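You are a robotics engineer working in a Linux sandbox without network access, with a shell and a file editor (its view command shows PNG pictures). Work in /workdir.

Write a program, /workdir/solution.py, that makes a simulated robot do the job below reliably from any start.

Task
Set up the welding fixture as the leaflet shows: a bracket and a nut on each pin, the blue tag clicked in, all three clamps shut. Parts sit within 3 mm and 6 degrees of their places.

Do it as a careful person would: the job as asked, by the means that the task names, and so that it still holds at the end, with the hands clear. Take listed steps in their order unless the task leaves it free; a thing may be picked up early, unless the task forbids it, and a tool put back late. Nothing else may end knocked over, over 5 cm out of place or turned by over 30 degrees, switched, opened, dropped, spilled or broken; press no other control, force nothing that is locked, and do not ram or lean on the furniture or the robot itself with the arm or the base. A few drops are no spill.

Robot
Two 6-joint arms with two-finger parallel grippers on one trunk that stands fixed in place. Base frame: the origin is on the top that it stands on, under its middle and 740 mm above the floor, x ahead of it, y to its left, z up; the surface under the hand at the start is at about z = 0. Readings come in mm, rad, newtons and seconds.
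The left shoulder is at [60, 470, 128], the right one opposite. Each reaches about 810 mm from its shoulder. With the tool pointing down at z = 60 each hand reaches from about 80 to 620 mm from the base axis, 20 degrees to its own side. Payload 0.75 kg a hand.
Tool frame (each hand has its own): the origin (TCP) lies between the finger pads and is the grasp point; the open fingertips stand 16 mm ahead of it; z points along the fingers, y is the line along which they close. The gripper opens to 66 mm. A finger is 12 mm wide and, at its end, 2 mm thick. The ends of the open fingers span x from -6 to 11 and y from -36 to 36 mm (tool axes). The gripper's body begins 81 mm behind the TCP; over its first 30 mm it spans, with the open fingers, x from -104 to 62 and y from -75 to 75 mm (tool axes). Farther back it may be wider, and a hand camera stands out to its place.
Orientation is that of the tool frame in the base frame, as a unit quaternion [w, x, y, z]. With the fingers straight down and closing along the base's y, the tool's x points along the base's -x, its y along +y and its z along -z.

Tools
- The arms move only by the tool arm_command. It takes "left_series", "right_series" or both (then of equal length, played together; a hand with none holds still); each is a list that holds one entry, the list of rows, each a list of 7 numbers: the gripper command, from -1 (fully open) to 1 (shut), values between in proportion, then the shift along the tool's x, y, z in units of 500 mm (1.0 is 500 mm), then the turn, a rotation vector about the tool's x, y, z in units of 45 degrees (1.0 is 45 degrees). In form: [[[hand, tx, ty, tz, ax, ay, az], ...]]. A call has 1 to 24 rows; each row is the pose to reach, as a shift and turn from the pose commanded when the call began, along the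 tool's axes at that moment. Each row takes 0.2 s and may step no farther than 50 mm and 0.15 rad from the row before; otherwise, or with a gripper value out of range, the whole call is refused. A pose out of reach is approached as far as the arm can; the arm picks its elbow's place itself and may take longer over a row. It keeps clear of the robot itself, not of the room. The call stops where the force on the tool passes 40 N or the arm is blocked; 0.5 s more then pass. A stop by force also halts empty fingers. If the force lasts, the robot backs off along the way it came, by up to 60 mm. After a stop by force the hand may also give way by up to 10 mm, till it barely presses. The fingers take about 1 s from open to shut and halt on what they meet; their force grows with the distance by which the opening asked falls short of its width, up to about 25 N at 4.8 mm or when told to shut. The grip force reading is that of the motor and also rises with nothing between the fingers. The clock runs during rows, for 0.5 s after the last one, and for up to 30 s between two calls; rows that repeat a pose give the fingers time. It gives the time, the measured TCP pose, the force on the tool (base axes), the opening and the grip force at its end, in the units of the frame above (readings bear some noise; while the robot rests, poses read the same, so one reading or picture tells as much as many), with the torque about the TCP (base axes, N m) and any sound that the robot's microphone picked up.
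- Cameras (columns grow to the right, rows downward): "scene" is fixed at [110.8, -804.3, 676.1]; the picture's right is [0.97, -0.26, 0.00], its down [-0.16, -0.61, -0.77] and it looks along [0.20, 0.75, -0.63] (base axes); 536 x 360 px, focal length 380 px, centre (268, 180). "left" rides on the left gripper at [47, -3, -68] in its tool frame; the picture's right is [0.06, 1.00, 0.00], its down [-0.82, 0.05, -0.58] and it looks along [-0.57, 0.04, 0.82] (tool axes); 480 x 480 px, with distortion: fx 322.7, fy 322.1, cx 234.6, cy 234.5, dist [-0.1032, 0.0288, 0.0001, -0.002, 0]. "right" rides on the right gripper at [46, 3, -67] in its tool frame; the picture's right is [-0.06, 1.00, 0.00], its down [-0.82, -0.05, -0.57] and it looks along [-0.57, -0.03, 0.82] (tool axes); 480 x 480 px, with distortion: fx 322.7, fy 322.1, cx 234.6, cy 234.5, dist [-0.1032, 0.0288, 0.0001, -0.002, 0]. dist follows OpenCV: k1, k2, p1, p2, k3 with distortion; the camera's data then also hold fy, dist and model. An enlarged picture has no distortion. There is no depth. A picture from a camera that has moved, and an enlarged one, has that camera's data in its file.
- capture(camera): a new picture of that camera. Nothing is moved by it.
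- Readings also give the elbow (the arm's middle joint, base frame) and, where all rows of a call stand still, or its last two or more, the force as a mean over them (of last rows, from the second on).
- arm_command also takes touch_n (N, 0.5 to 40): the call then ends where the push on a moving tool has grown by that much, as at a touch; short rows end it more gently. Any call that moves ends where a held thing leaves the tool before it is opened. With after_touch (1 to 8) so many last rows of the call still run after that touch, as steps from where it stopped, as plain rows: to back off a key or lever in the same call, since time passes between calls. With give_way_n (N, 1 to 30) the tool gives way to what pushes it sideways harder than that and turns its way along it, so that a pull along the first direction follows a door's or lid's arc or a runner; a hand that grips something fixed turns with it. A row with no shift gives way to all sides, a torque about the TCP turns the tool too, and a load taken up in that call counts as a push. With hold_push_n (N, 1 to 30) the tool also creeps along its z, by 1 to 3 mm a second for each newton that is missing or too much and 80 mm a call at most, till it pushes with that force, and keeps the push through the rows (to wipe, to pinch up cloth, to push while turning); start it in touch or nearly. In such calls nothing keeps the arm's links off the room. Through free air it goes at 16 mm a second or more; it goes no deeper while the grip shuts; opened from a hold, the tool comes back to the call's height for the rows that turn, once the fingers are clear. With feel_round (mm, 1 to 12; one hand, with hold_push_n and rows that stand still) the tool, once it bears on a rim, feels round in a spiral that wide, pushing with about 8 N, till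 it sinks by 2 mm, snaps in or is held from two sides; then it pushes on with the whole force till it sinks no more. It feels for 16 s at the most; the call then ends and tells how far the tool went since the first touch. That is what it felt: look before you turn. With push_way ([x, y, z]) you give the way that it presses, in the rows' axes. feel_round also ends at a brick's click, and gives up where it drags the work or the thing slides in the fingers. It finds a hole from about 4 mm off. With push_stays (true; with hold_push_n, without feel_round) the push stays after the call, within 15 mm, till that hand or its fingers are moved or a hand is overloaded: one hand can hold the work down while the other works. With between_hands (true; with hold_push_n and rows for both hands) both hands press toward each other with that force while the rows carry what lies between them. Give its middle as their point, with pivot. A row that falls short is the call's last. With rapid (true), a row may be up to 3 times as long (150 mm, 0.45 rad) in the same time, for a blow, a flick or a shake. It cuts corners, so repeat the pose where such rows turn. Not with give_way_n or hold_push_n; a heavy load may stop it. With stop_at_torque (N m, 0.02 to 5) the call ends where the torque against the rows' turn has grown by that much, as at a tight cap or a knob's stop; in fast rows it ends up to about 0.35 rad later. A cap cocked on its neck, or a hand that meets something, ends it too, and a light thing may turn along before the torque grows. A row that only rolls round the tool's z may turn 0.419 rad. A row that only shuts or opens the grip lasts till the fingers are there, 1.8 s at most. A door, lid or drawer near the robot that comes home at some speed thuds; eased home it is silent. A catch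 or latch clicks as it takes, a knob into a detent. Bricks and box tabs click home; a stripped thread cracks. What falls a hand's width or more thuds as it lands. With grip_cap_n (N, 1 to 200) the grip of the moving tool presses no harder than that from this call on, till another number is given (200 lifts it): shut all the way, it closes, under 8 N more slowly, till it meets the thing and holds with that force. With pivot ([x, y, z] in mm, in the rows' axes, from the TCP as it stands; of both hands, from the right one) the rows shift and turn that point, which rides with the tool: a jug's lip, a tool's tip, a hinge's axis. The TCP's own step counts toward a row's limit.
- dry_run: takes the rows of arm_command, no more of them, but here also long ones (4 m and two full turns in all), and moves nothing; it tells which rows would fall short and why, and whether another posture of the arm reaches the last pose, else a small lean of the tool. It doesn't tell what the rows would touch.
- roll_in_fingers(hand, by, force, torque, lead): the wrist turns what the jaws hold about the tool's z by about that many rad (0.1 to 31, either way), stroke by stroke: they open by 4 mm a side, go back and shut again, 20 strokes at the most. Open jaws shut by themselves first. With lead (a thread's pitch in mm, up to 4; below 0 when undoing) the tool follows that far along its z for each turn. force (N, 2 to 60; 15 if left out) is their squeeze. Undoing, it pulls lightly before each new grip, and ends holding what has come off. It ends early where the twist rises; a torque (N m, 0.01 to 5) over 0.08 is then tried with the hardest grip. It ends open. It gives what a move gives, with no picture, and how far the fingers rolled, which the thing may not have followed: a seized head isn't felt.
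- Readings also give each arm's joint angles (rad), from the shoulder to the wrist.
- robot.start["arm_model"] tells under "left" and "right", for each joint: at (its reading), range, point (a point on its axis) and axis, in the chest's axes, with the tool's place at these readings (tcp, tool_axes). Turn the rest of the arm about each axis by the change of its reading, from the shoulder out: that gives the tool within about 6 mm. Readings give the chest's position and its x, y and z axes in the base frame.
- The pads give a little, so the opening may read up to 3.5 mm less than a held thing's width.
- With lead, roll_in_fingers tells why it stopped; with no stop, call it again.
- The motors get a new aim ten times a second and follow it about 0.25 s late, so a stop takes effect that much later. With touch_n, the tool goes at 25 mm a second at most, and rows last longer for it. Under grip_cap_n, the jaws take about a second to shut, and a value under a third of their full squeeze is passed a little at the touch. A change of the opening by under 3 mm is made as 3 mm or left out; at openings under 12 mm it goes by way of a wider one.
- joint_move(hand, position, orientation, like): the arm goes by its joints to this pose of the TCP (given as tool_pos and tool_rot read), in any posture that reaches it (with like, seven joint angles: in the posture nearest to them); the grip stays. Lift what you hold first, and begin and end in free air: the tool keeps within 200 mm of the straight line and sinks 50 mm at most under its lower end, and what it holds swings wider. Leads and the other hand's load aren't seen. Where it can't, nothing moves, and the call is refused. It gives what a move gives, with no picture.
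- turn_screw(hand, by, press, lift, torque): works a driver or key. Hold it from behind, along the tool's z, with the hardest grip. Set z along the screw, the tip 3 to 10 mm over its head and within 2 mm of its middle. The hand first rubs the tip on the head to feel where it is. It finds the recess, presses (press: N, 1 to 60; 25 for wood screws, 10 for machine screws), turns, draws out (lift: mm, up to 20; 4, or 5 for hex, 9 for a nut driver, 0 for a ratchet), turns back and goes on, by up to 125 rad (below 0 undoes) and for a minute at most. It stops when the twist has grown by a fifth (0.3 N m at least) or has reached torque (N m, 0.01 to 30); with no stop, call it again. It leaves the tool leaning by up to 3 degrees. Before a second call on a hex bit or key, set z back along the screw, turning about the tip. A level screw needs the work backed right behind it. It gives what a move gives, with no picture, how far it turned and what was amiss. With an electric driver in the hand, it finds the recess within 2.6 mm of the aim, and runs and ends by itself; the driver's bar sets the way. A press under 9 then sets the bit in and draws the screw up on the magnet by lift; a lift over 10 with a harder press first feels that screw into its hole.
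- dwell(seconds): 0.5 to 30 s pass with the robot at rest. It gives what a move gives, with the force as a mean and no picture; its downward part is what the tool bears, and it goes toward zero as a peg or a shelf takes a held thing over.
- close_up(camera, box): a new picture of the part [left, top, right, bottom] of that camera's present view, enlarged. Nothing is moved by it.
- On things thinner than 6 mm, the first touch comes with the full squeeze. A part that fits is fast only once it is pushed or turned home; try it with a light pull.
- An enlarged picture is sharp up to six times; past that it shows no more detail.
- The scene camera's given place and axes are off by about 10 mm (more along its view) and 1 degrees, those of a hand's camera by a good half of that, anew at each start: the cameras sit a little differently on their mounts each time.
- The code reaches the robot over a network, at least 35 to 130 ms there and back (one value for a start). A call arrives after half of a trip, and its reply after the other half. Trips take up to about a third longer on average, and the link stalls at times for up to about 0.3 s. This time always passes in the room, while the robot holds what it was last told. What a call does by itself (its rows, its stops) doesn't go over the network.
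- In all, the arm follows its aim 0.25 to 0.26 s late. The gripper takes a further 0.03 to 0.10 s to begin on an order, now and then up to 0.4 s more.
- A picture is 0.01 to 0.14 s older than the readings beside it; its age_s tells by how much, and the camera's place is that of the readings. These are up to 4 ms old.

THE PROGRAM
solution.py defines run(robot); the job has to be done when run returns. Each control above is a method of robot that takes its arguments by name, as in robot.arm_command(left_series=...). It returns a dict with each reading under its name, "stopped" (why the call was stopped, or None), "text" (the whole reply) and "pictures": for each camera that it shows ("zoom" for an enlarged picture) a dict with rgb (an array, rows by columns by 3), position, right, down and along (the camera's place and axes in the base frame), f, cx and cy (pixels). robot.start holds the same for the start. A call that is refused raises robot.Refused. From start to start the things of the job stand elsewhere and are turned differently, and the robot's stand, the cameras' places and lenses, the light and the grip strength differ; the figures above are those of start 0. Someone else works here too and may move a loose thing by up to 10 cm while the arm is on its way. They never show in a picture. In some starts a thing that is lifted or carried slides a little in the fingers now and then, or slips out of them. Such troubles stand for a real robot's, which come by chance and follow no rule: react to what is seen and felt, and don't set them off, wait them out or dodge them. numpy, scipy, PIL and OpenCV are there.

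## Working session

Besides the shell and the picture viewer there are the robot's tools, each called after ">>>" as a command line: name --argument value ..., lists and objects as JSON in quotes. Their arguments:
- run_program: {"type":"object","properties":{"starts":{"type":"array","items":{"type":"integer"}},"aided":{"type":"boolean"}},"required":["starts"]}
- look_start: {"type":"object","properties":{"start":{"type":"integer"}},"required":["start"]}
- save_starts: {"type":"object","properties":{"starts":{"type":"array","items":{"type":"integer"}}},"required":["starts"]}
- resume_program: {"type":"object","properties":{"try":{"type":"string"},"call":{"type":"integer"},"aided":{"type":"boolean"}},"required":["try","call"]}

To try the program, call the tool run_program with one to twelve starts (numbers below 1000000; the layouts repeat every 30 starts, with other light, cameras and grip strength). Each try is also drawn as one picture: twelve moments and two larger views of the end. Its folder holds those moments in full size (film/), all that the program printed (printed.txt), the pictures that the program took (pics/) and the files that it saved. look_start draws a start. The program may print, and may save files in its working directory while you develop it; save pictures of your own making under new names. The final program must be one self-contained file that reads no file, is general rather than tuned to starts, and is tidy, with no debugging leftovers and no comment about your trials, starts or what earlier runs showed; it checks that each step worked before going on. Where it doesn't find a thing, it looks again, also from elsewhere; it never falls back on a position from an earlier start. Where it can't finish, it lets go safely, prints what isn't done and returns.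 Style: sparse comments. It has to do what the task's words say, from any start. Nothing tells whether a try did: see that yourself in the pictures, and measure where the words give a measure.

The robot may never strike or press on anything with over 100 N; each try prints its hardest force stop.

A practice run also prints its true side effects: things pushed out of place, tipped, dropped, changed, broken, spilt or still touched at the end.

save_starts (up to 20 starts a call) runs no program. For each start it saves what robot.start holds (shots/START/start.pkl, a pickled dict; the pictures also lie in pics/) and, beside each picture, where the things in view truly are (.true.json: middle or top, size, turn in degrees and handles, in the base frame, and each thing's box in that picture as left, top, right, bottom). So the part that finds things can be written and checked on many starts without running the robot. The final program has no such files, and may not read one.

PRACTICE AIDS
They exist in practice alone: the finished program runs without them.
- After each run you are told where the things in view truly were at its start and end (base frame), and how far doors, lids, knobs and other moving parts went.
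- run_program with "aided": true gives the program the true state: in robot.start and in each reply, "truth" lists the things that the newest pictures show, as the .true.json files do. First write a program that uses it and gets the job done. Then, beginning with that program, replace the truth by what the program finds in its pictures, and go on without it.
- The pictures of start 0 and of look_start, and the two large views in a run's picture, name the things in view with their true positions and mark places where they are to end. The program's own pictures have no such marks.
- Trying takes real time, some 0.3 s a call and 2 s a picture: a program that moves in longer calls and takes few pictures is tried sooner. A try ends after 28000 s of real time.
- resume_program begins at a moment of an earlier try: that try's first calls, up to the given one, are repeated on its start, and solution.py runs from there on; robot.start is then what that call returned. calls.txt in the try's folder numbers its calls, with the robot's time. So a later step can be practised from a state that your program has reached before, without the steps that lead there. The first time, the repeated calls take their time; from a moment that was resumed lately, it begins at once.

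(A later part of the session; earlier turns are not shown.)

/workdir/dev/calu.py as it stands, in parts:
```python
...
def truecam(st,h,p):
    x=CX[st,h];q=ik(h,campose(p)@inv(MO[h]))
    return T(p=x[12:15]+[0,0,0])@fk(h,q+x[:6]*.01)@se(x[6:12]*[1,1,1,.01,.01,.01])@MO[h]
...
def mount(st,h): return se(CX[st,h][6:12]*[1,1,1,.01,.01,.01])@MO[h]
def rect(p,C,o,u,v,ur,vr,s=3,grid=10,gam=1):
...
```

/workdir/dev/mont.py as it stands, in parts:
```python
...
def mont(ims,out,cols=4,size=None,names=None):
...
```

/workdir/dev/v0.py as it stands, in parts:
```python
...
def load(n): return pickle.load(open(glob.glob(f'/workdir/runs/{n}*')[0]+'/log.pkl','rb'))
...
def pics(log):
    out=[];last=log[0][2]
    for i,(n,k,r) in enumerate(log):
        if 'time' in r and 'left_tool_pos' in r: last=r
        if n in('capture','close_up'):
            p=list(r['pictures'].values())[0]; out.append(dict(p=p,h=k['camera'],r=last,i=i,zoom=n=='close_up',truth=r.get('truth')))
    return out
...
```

View /workdir/v/a.png

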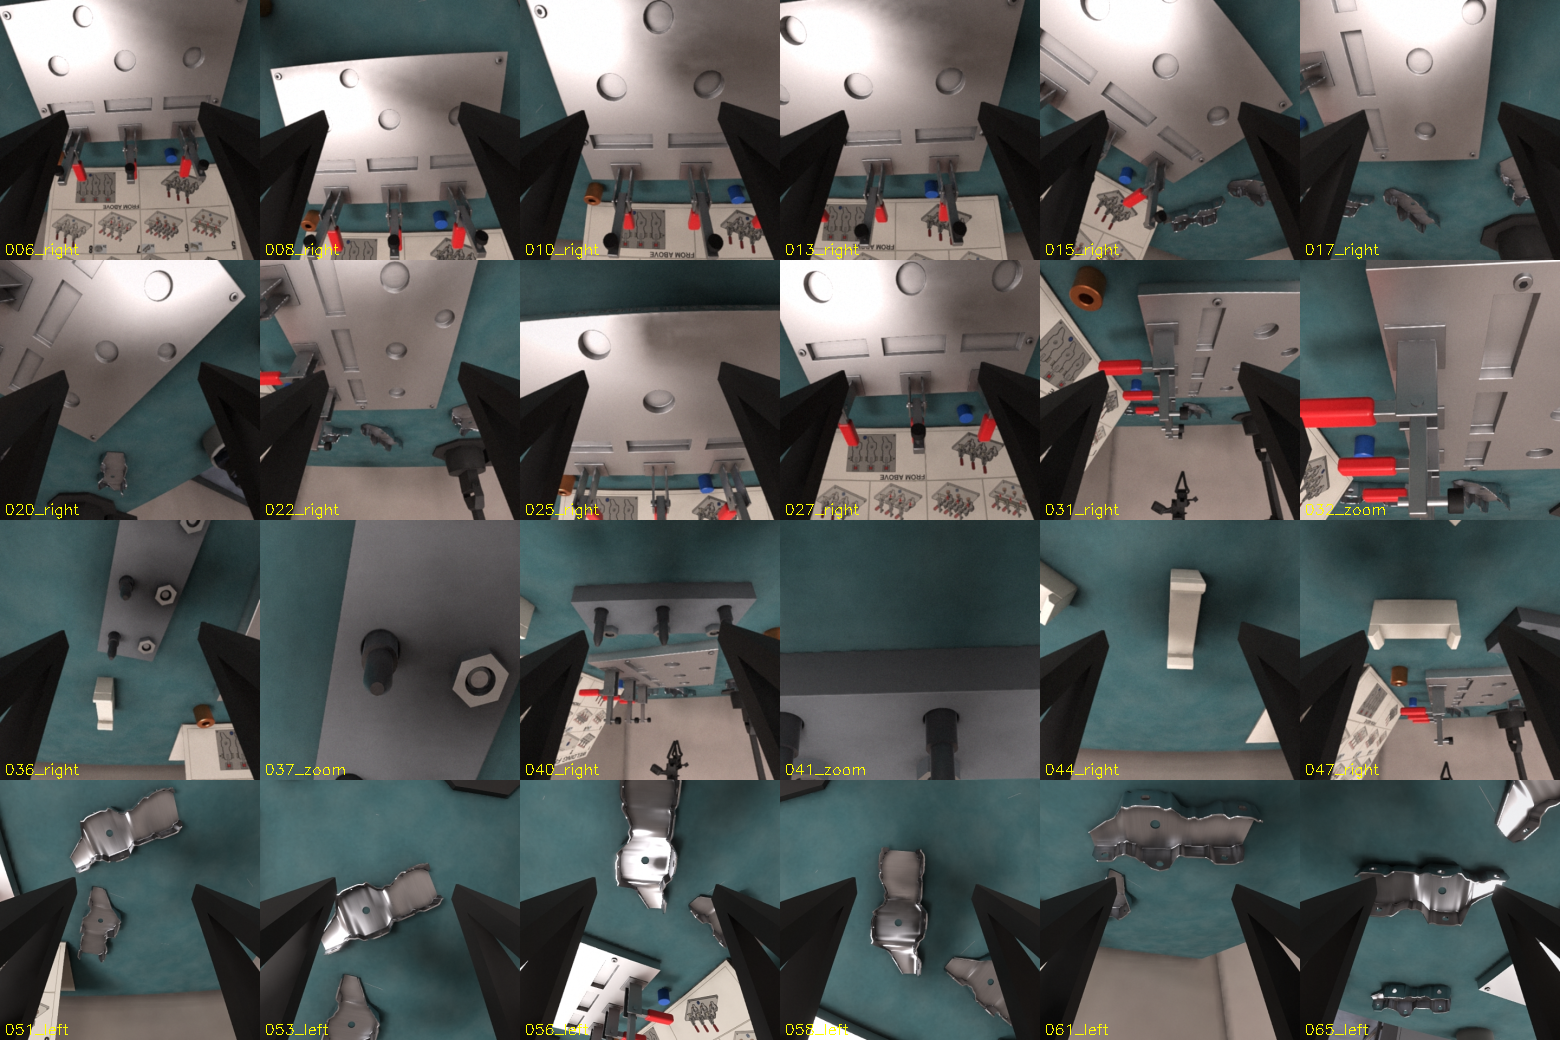

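```bash
cd /workdir/dev; cat > b3.py <<'E'
from calu import *
P=pics(load('006'));
for i,o in enumerate(P):o['C']=truecam(27,o['h'],o['p'])
B=T(rz(np.radians(-4)),[450-4.6,-333-1.2,2])
ims=[rect(P[16]['p'],inv(B)@P[16]['C'],[0,0,42],ex,ey,(-50,50),(-25,25),7,grid=5),rect(P[16]['p'],inv(B)@P[16]['C'],[0,0,28],ex,ey,(-50,50),(-25,25),7,grid=5),rect(P[17]['p'],inv(B)@P[17]['C'],[0,-12,0],ex,ez,(-50,50),(-5,45),7,grid=5),rect(P[17]['p'],inv(B)@P[17]['C'],[0,12,0],ex,ez,(-50,50),(-5,45),7,grid=5)]
B=T(p=[290,0,0])
ims+=[rect(P[10]['p'],inv(B)@P[10]['C'],[0,-105,0],ex,ez,(70,245),(0,150),4,gam=.7),rect(P[10]['p'],inv(B)@P[10]['C'],[0,-160,0],ex,ez,(70,245),(-10,70),4,gam=.7)]
mont(ims,'../v/a.png',2)
E
python3 b3.py
cat > b4.py <<'E'
from calu import *
ims=[]
for st in (27,21,23,6):
  L=load(f'007_start{st}')
  for h in('left','right'):
    p=L[0][2]['pictures'][h];C=mount(st,h)
    ims.append(np.vstack([rect(p,C,[0,s*33,0],ez,ex,(-30,25),(-20,25),7,grid=5,gam=.5) for s in(-1,1)]))
mont(ims,'../v/b.png',4)
E
python3 b4.py
```

```text
Traceback (most recent call last):
  File "/workdir/dev/b3.py", line 3, in <module>
    for i,o in enumerate(P):o['C']=truecam(27,o['h'],o['p'])
                                   ~~~~~~~^^^^^^^^^^^^^^^^^^
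  File "/workdir/dev/calu.py", line 5, in truecam
    return T(p=x[12:15]+[0,0,0])@fk(h,q+x[:6]*.01)@se(x[6:12]*[1,1,1,.01,.01,.01])@MO[h]
                                      ~^~~~~~~~~~
TypeError: unsupported operand type(s) for +: 'NoneType' and 'float'
```

View /workdir/v/a.png

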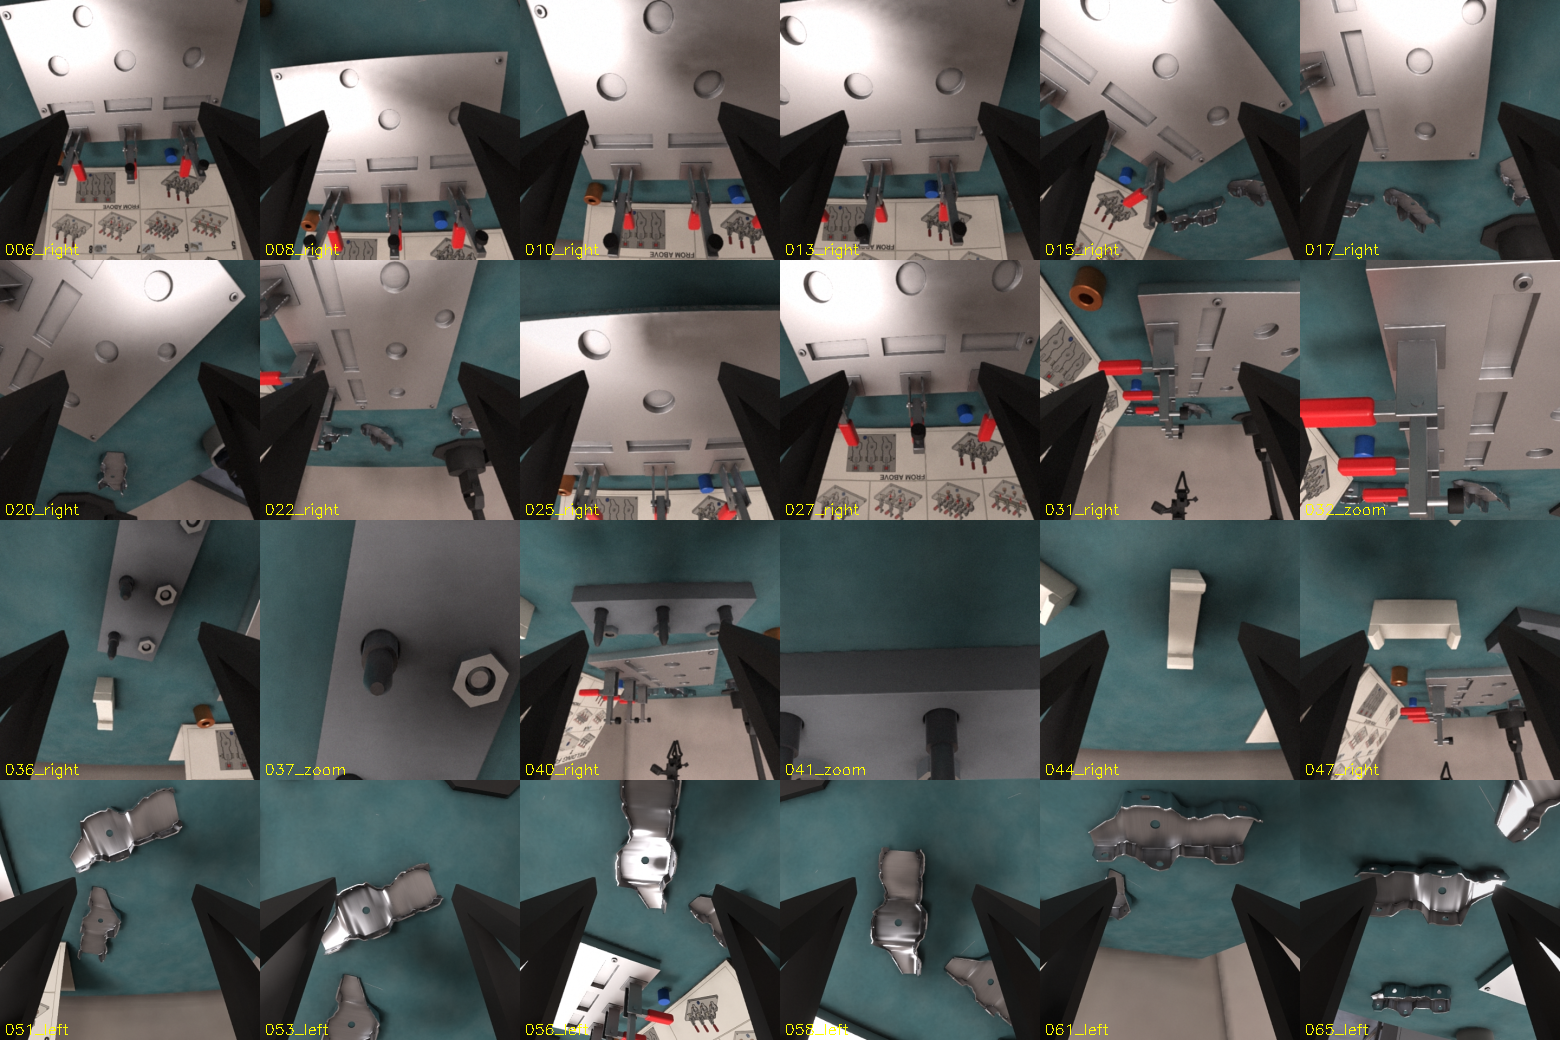

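View /workdir/v/b.png

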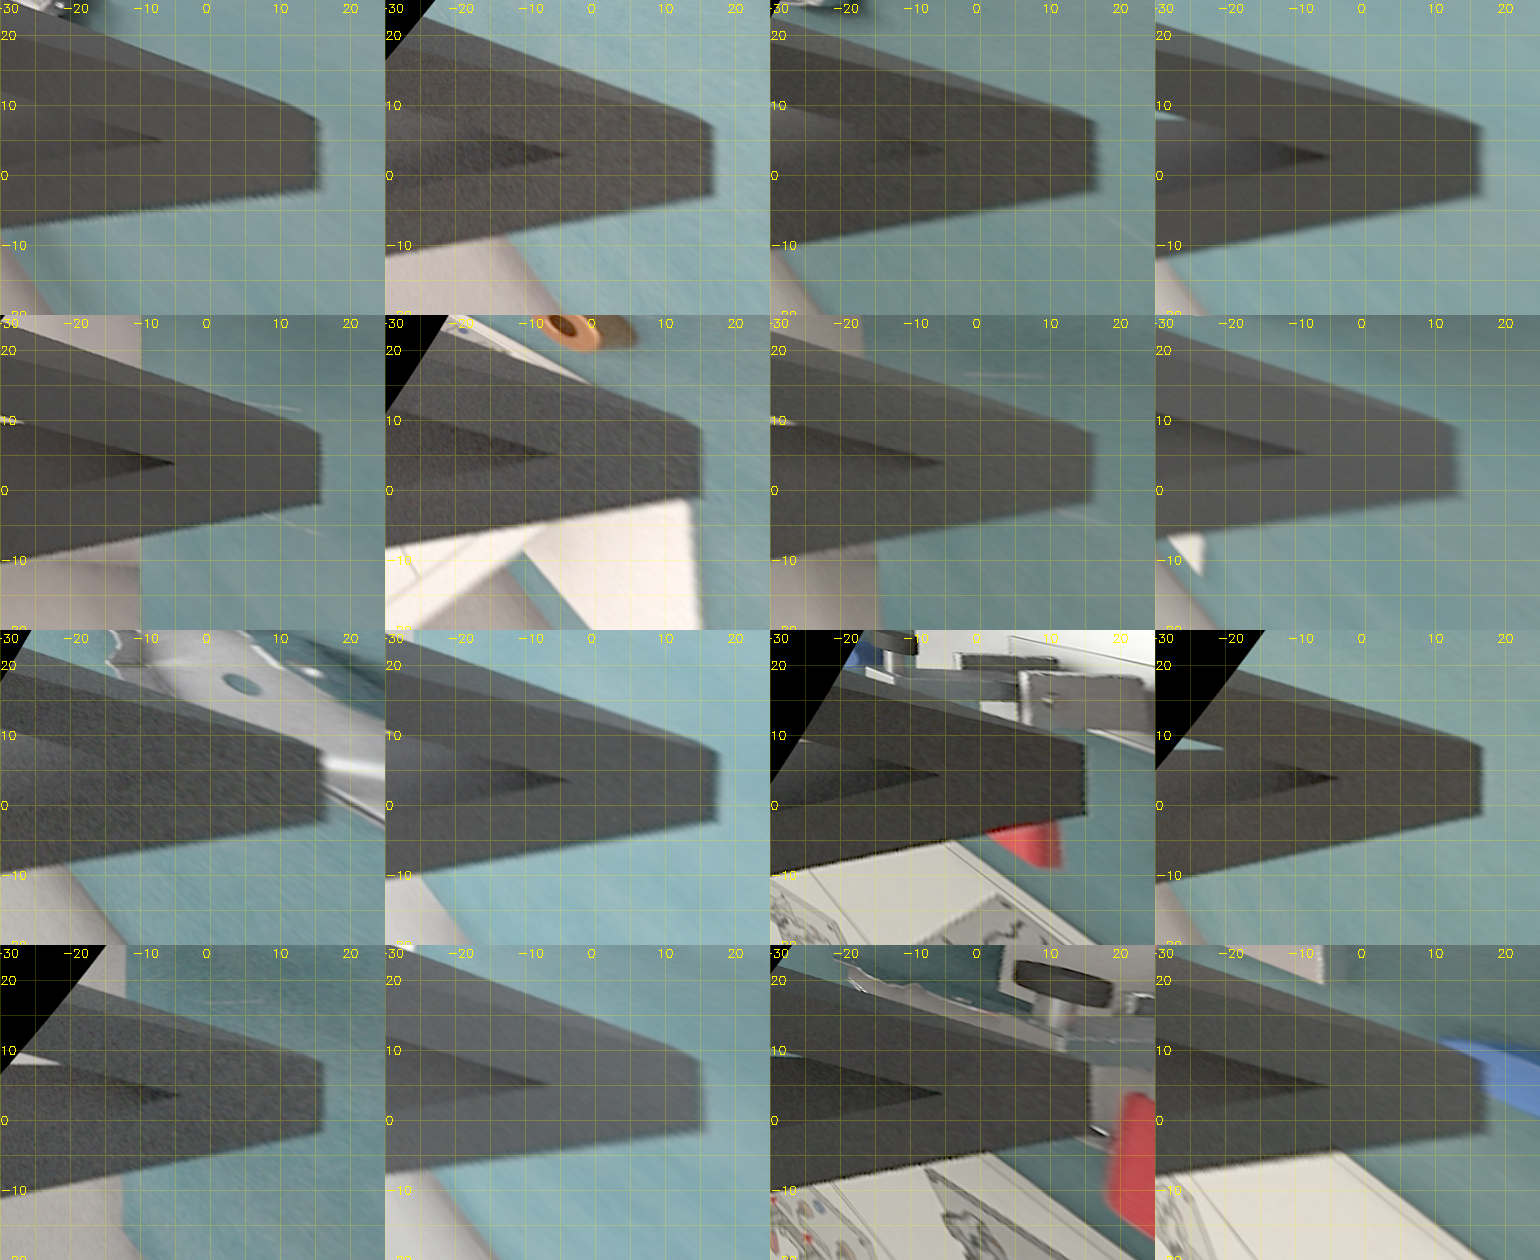

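```bash
cd /workdir/dev; sed -i 's/^for i,o in enumerate(P):.*/for i in(10,16,17):o=P[i];o["C"]=truecam(27,o["h"],o["p"])/' b3.py; python3 b3.py
```

```text
(no output)
```

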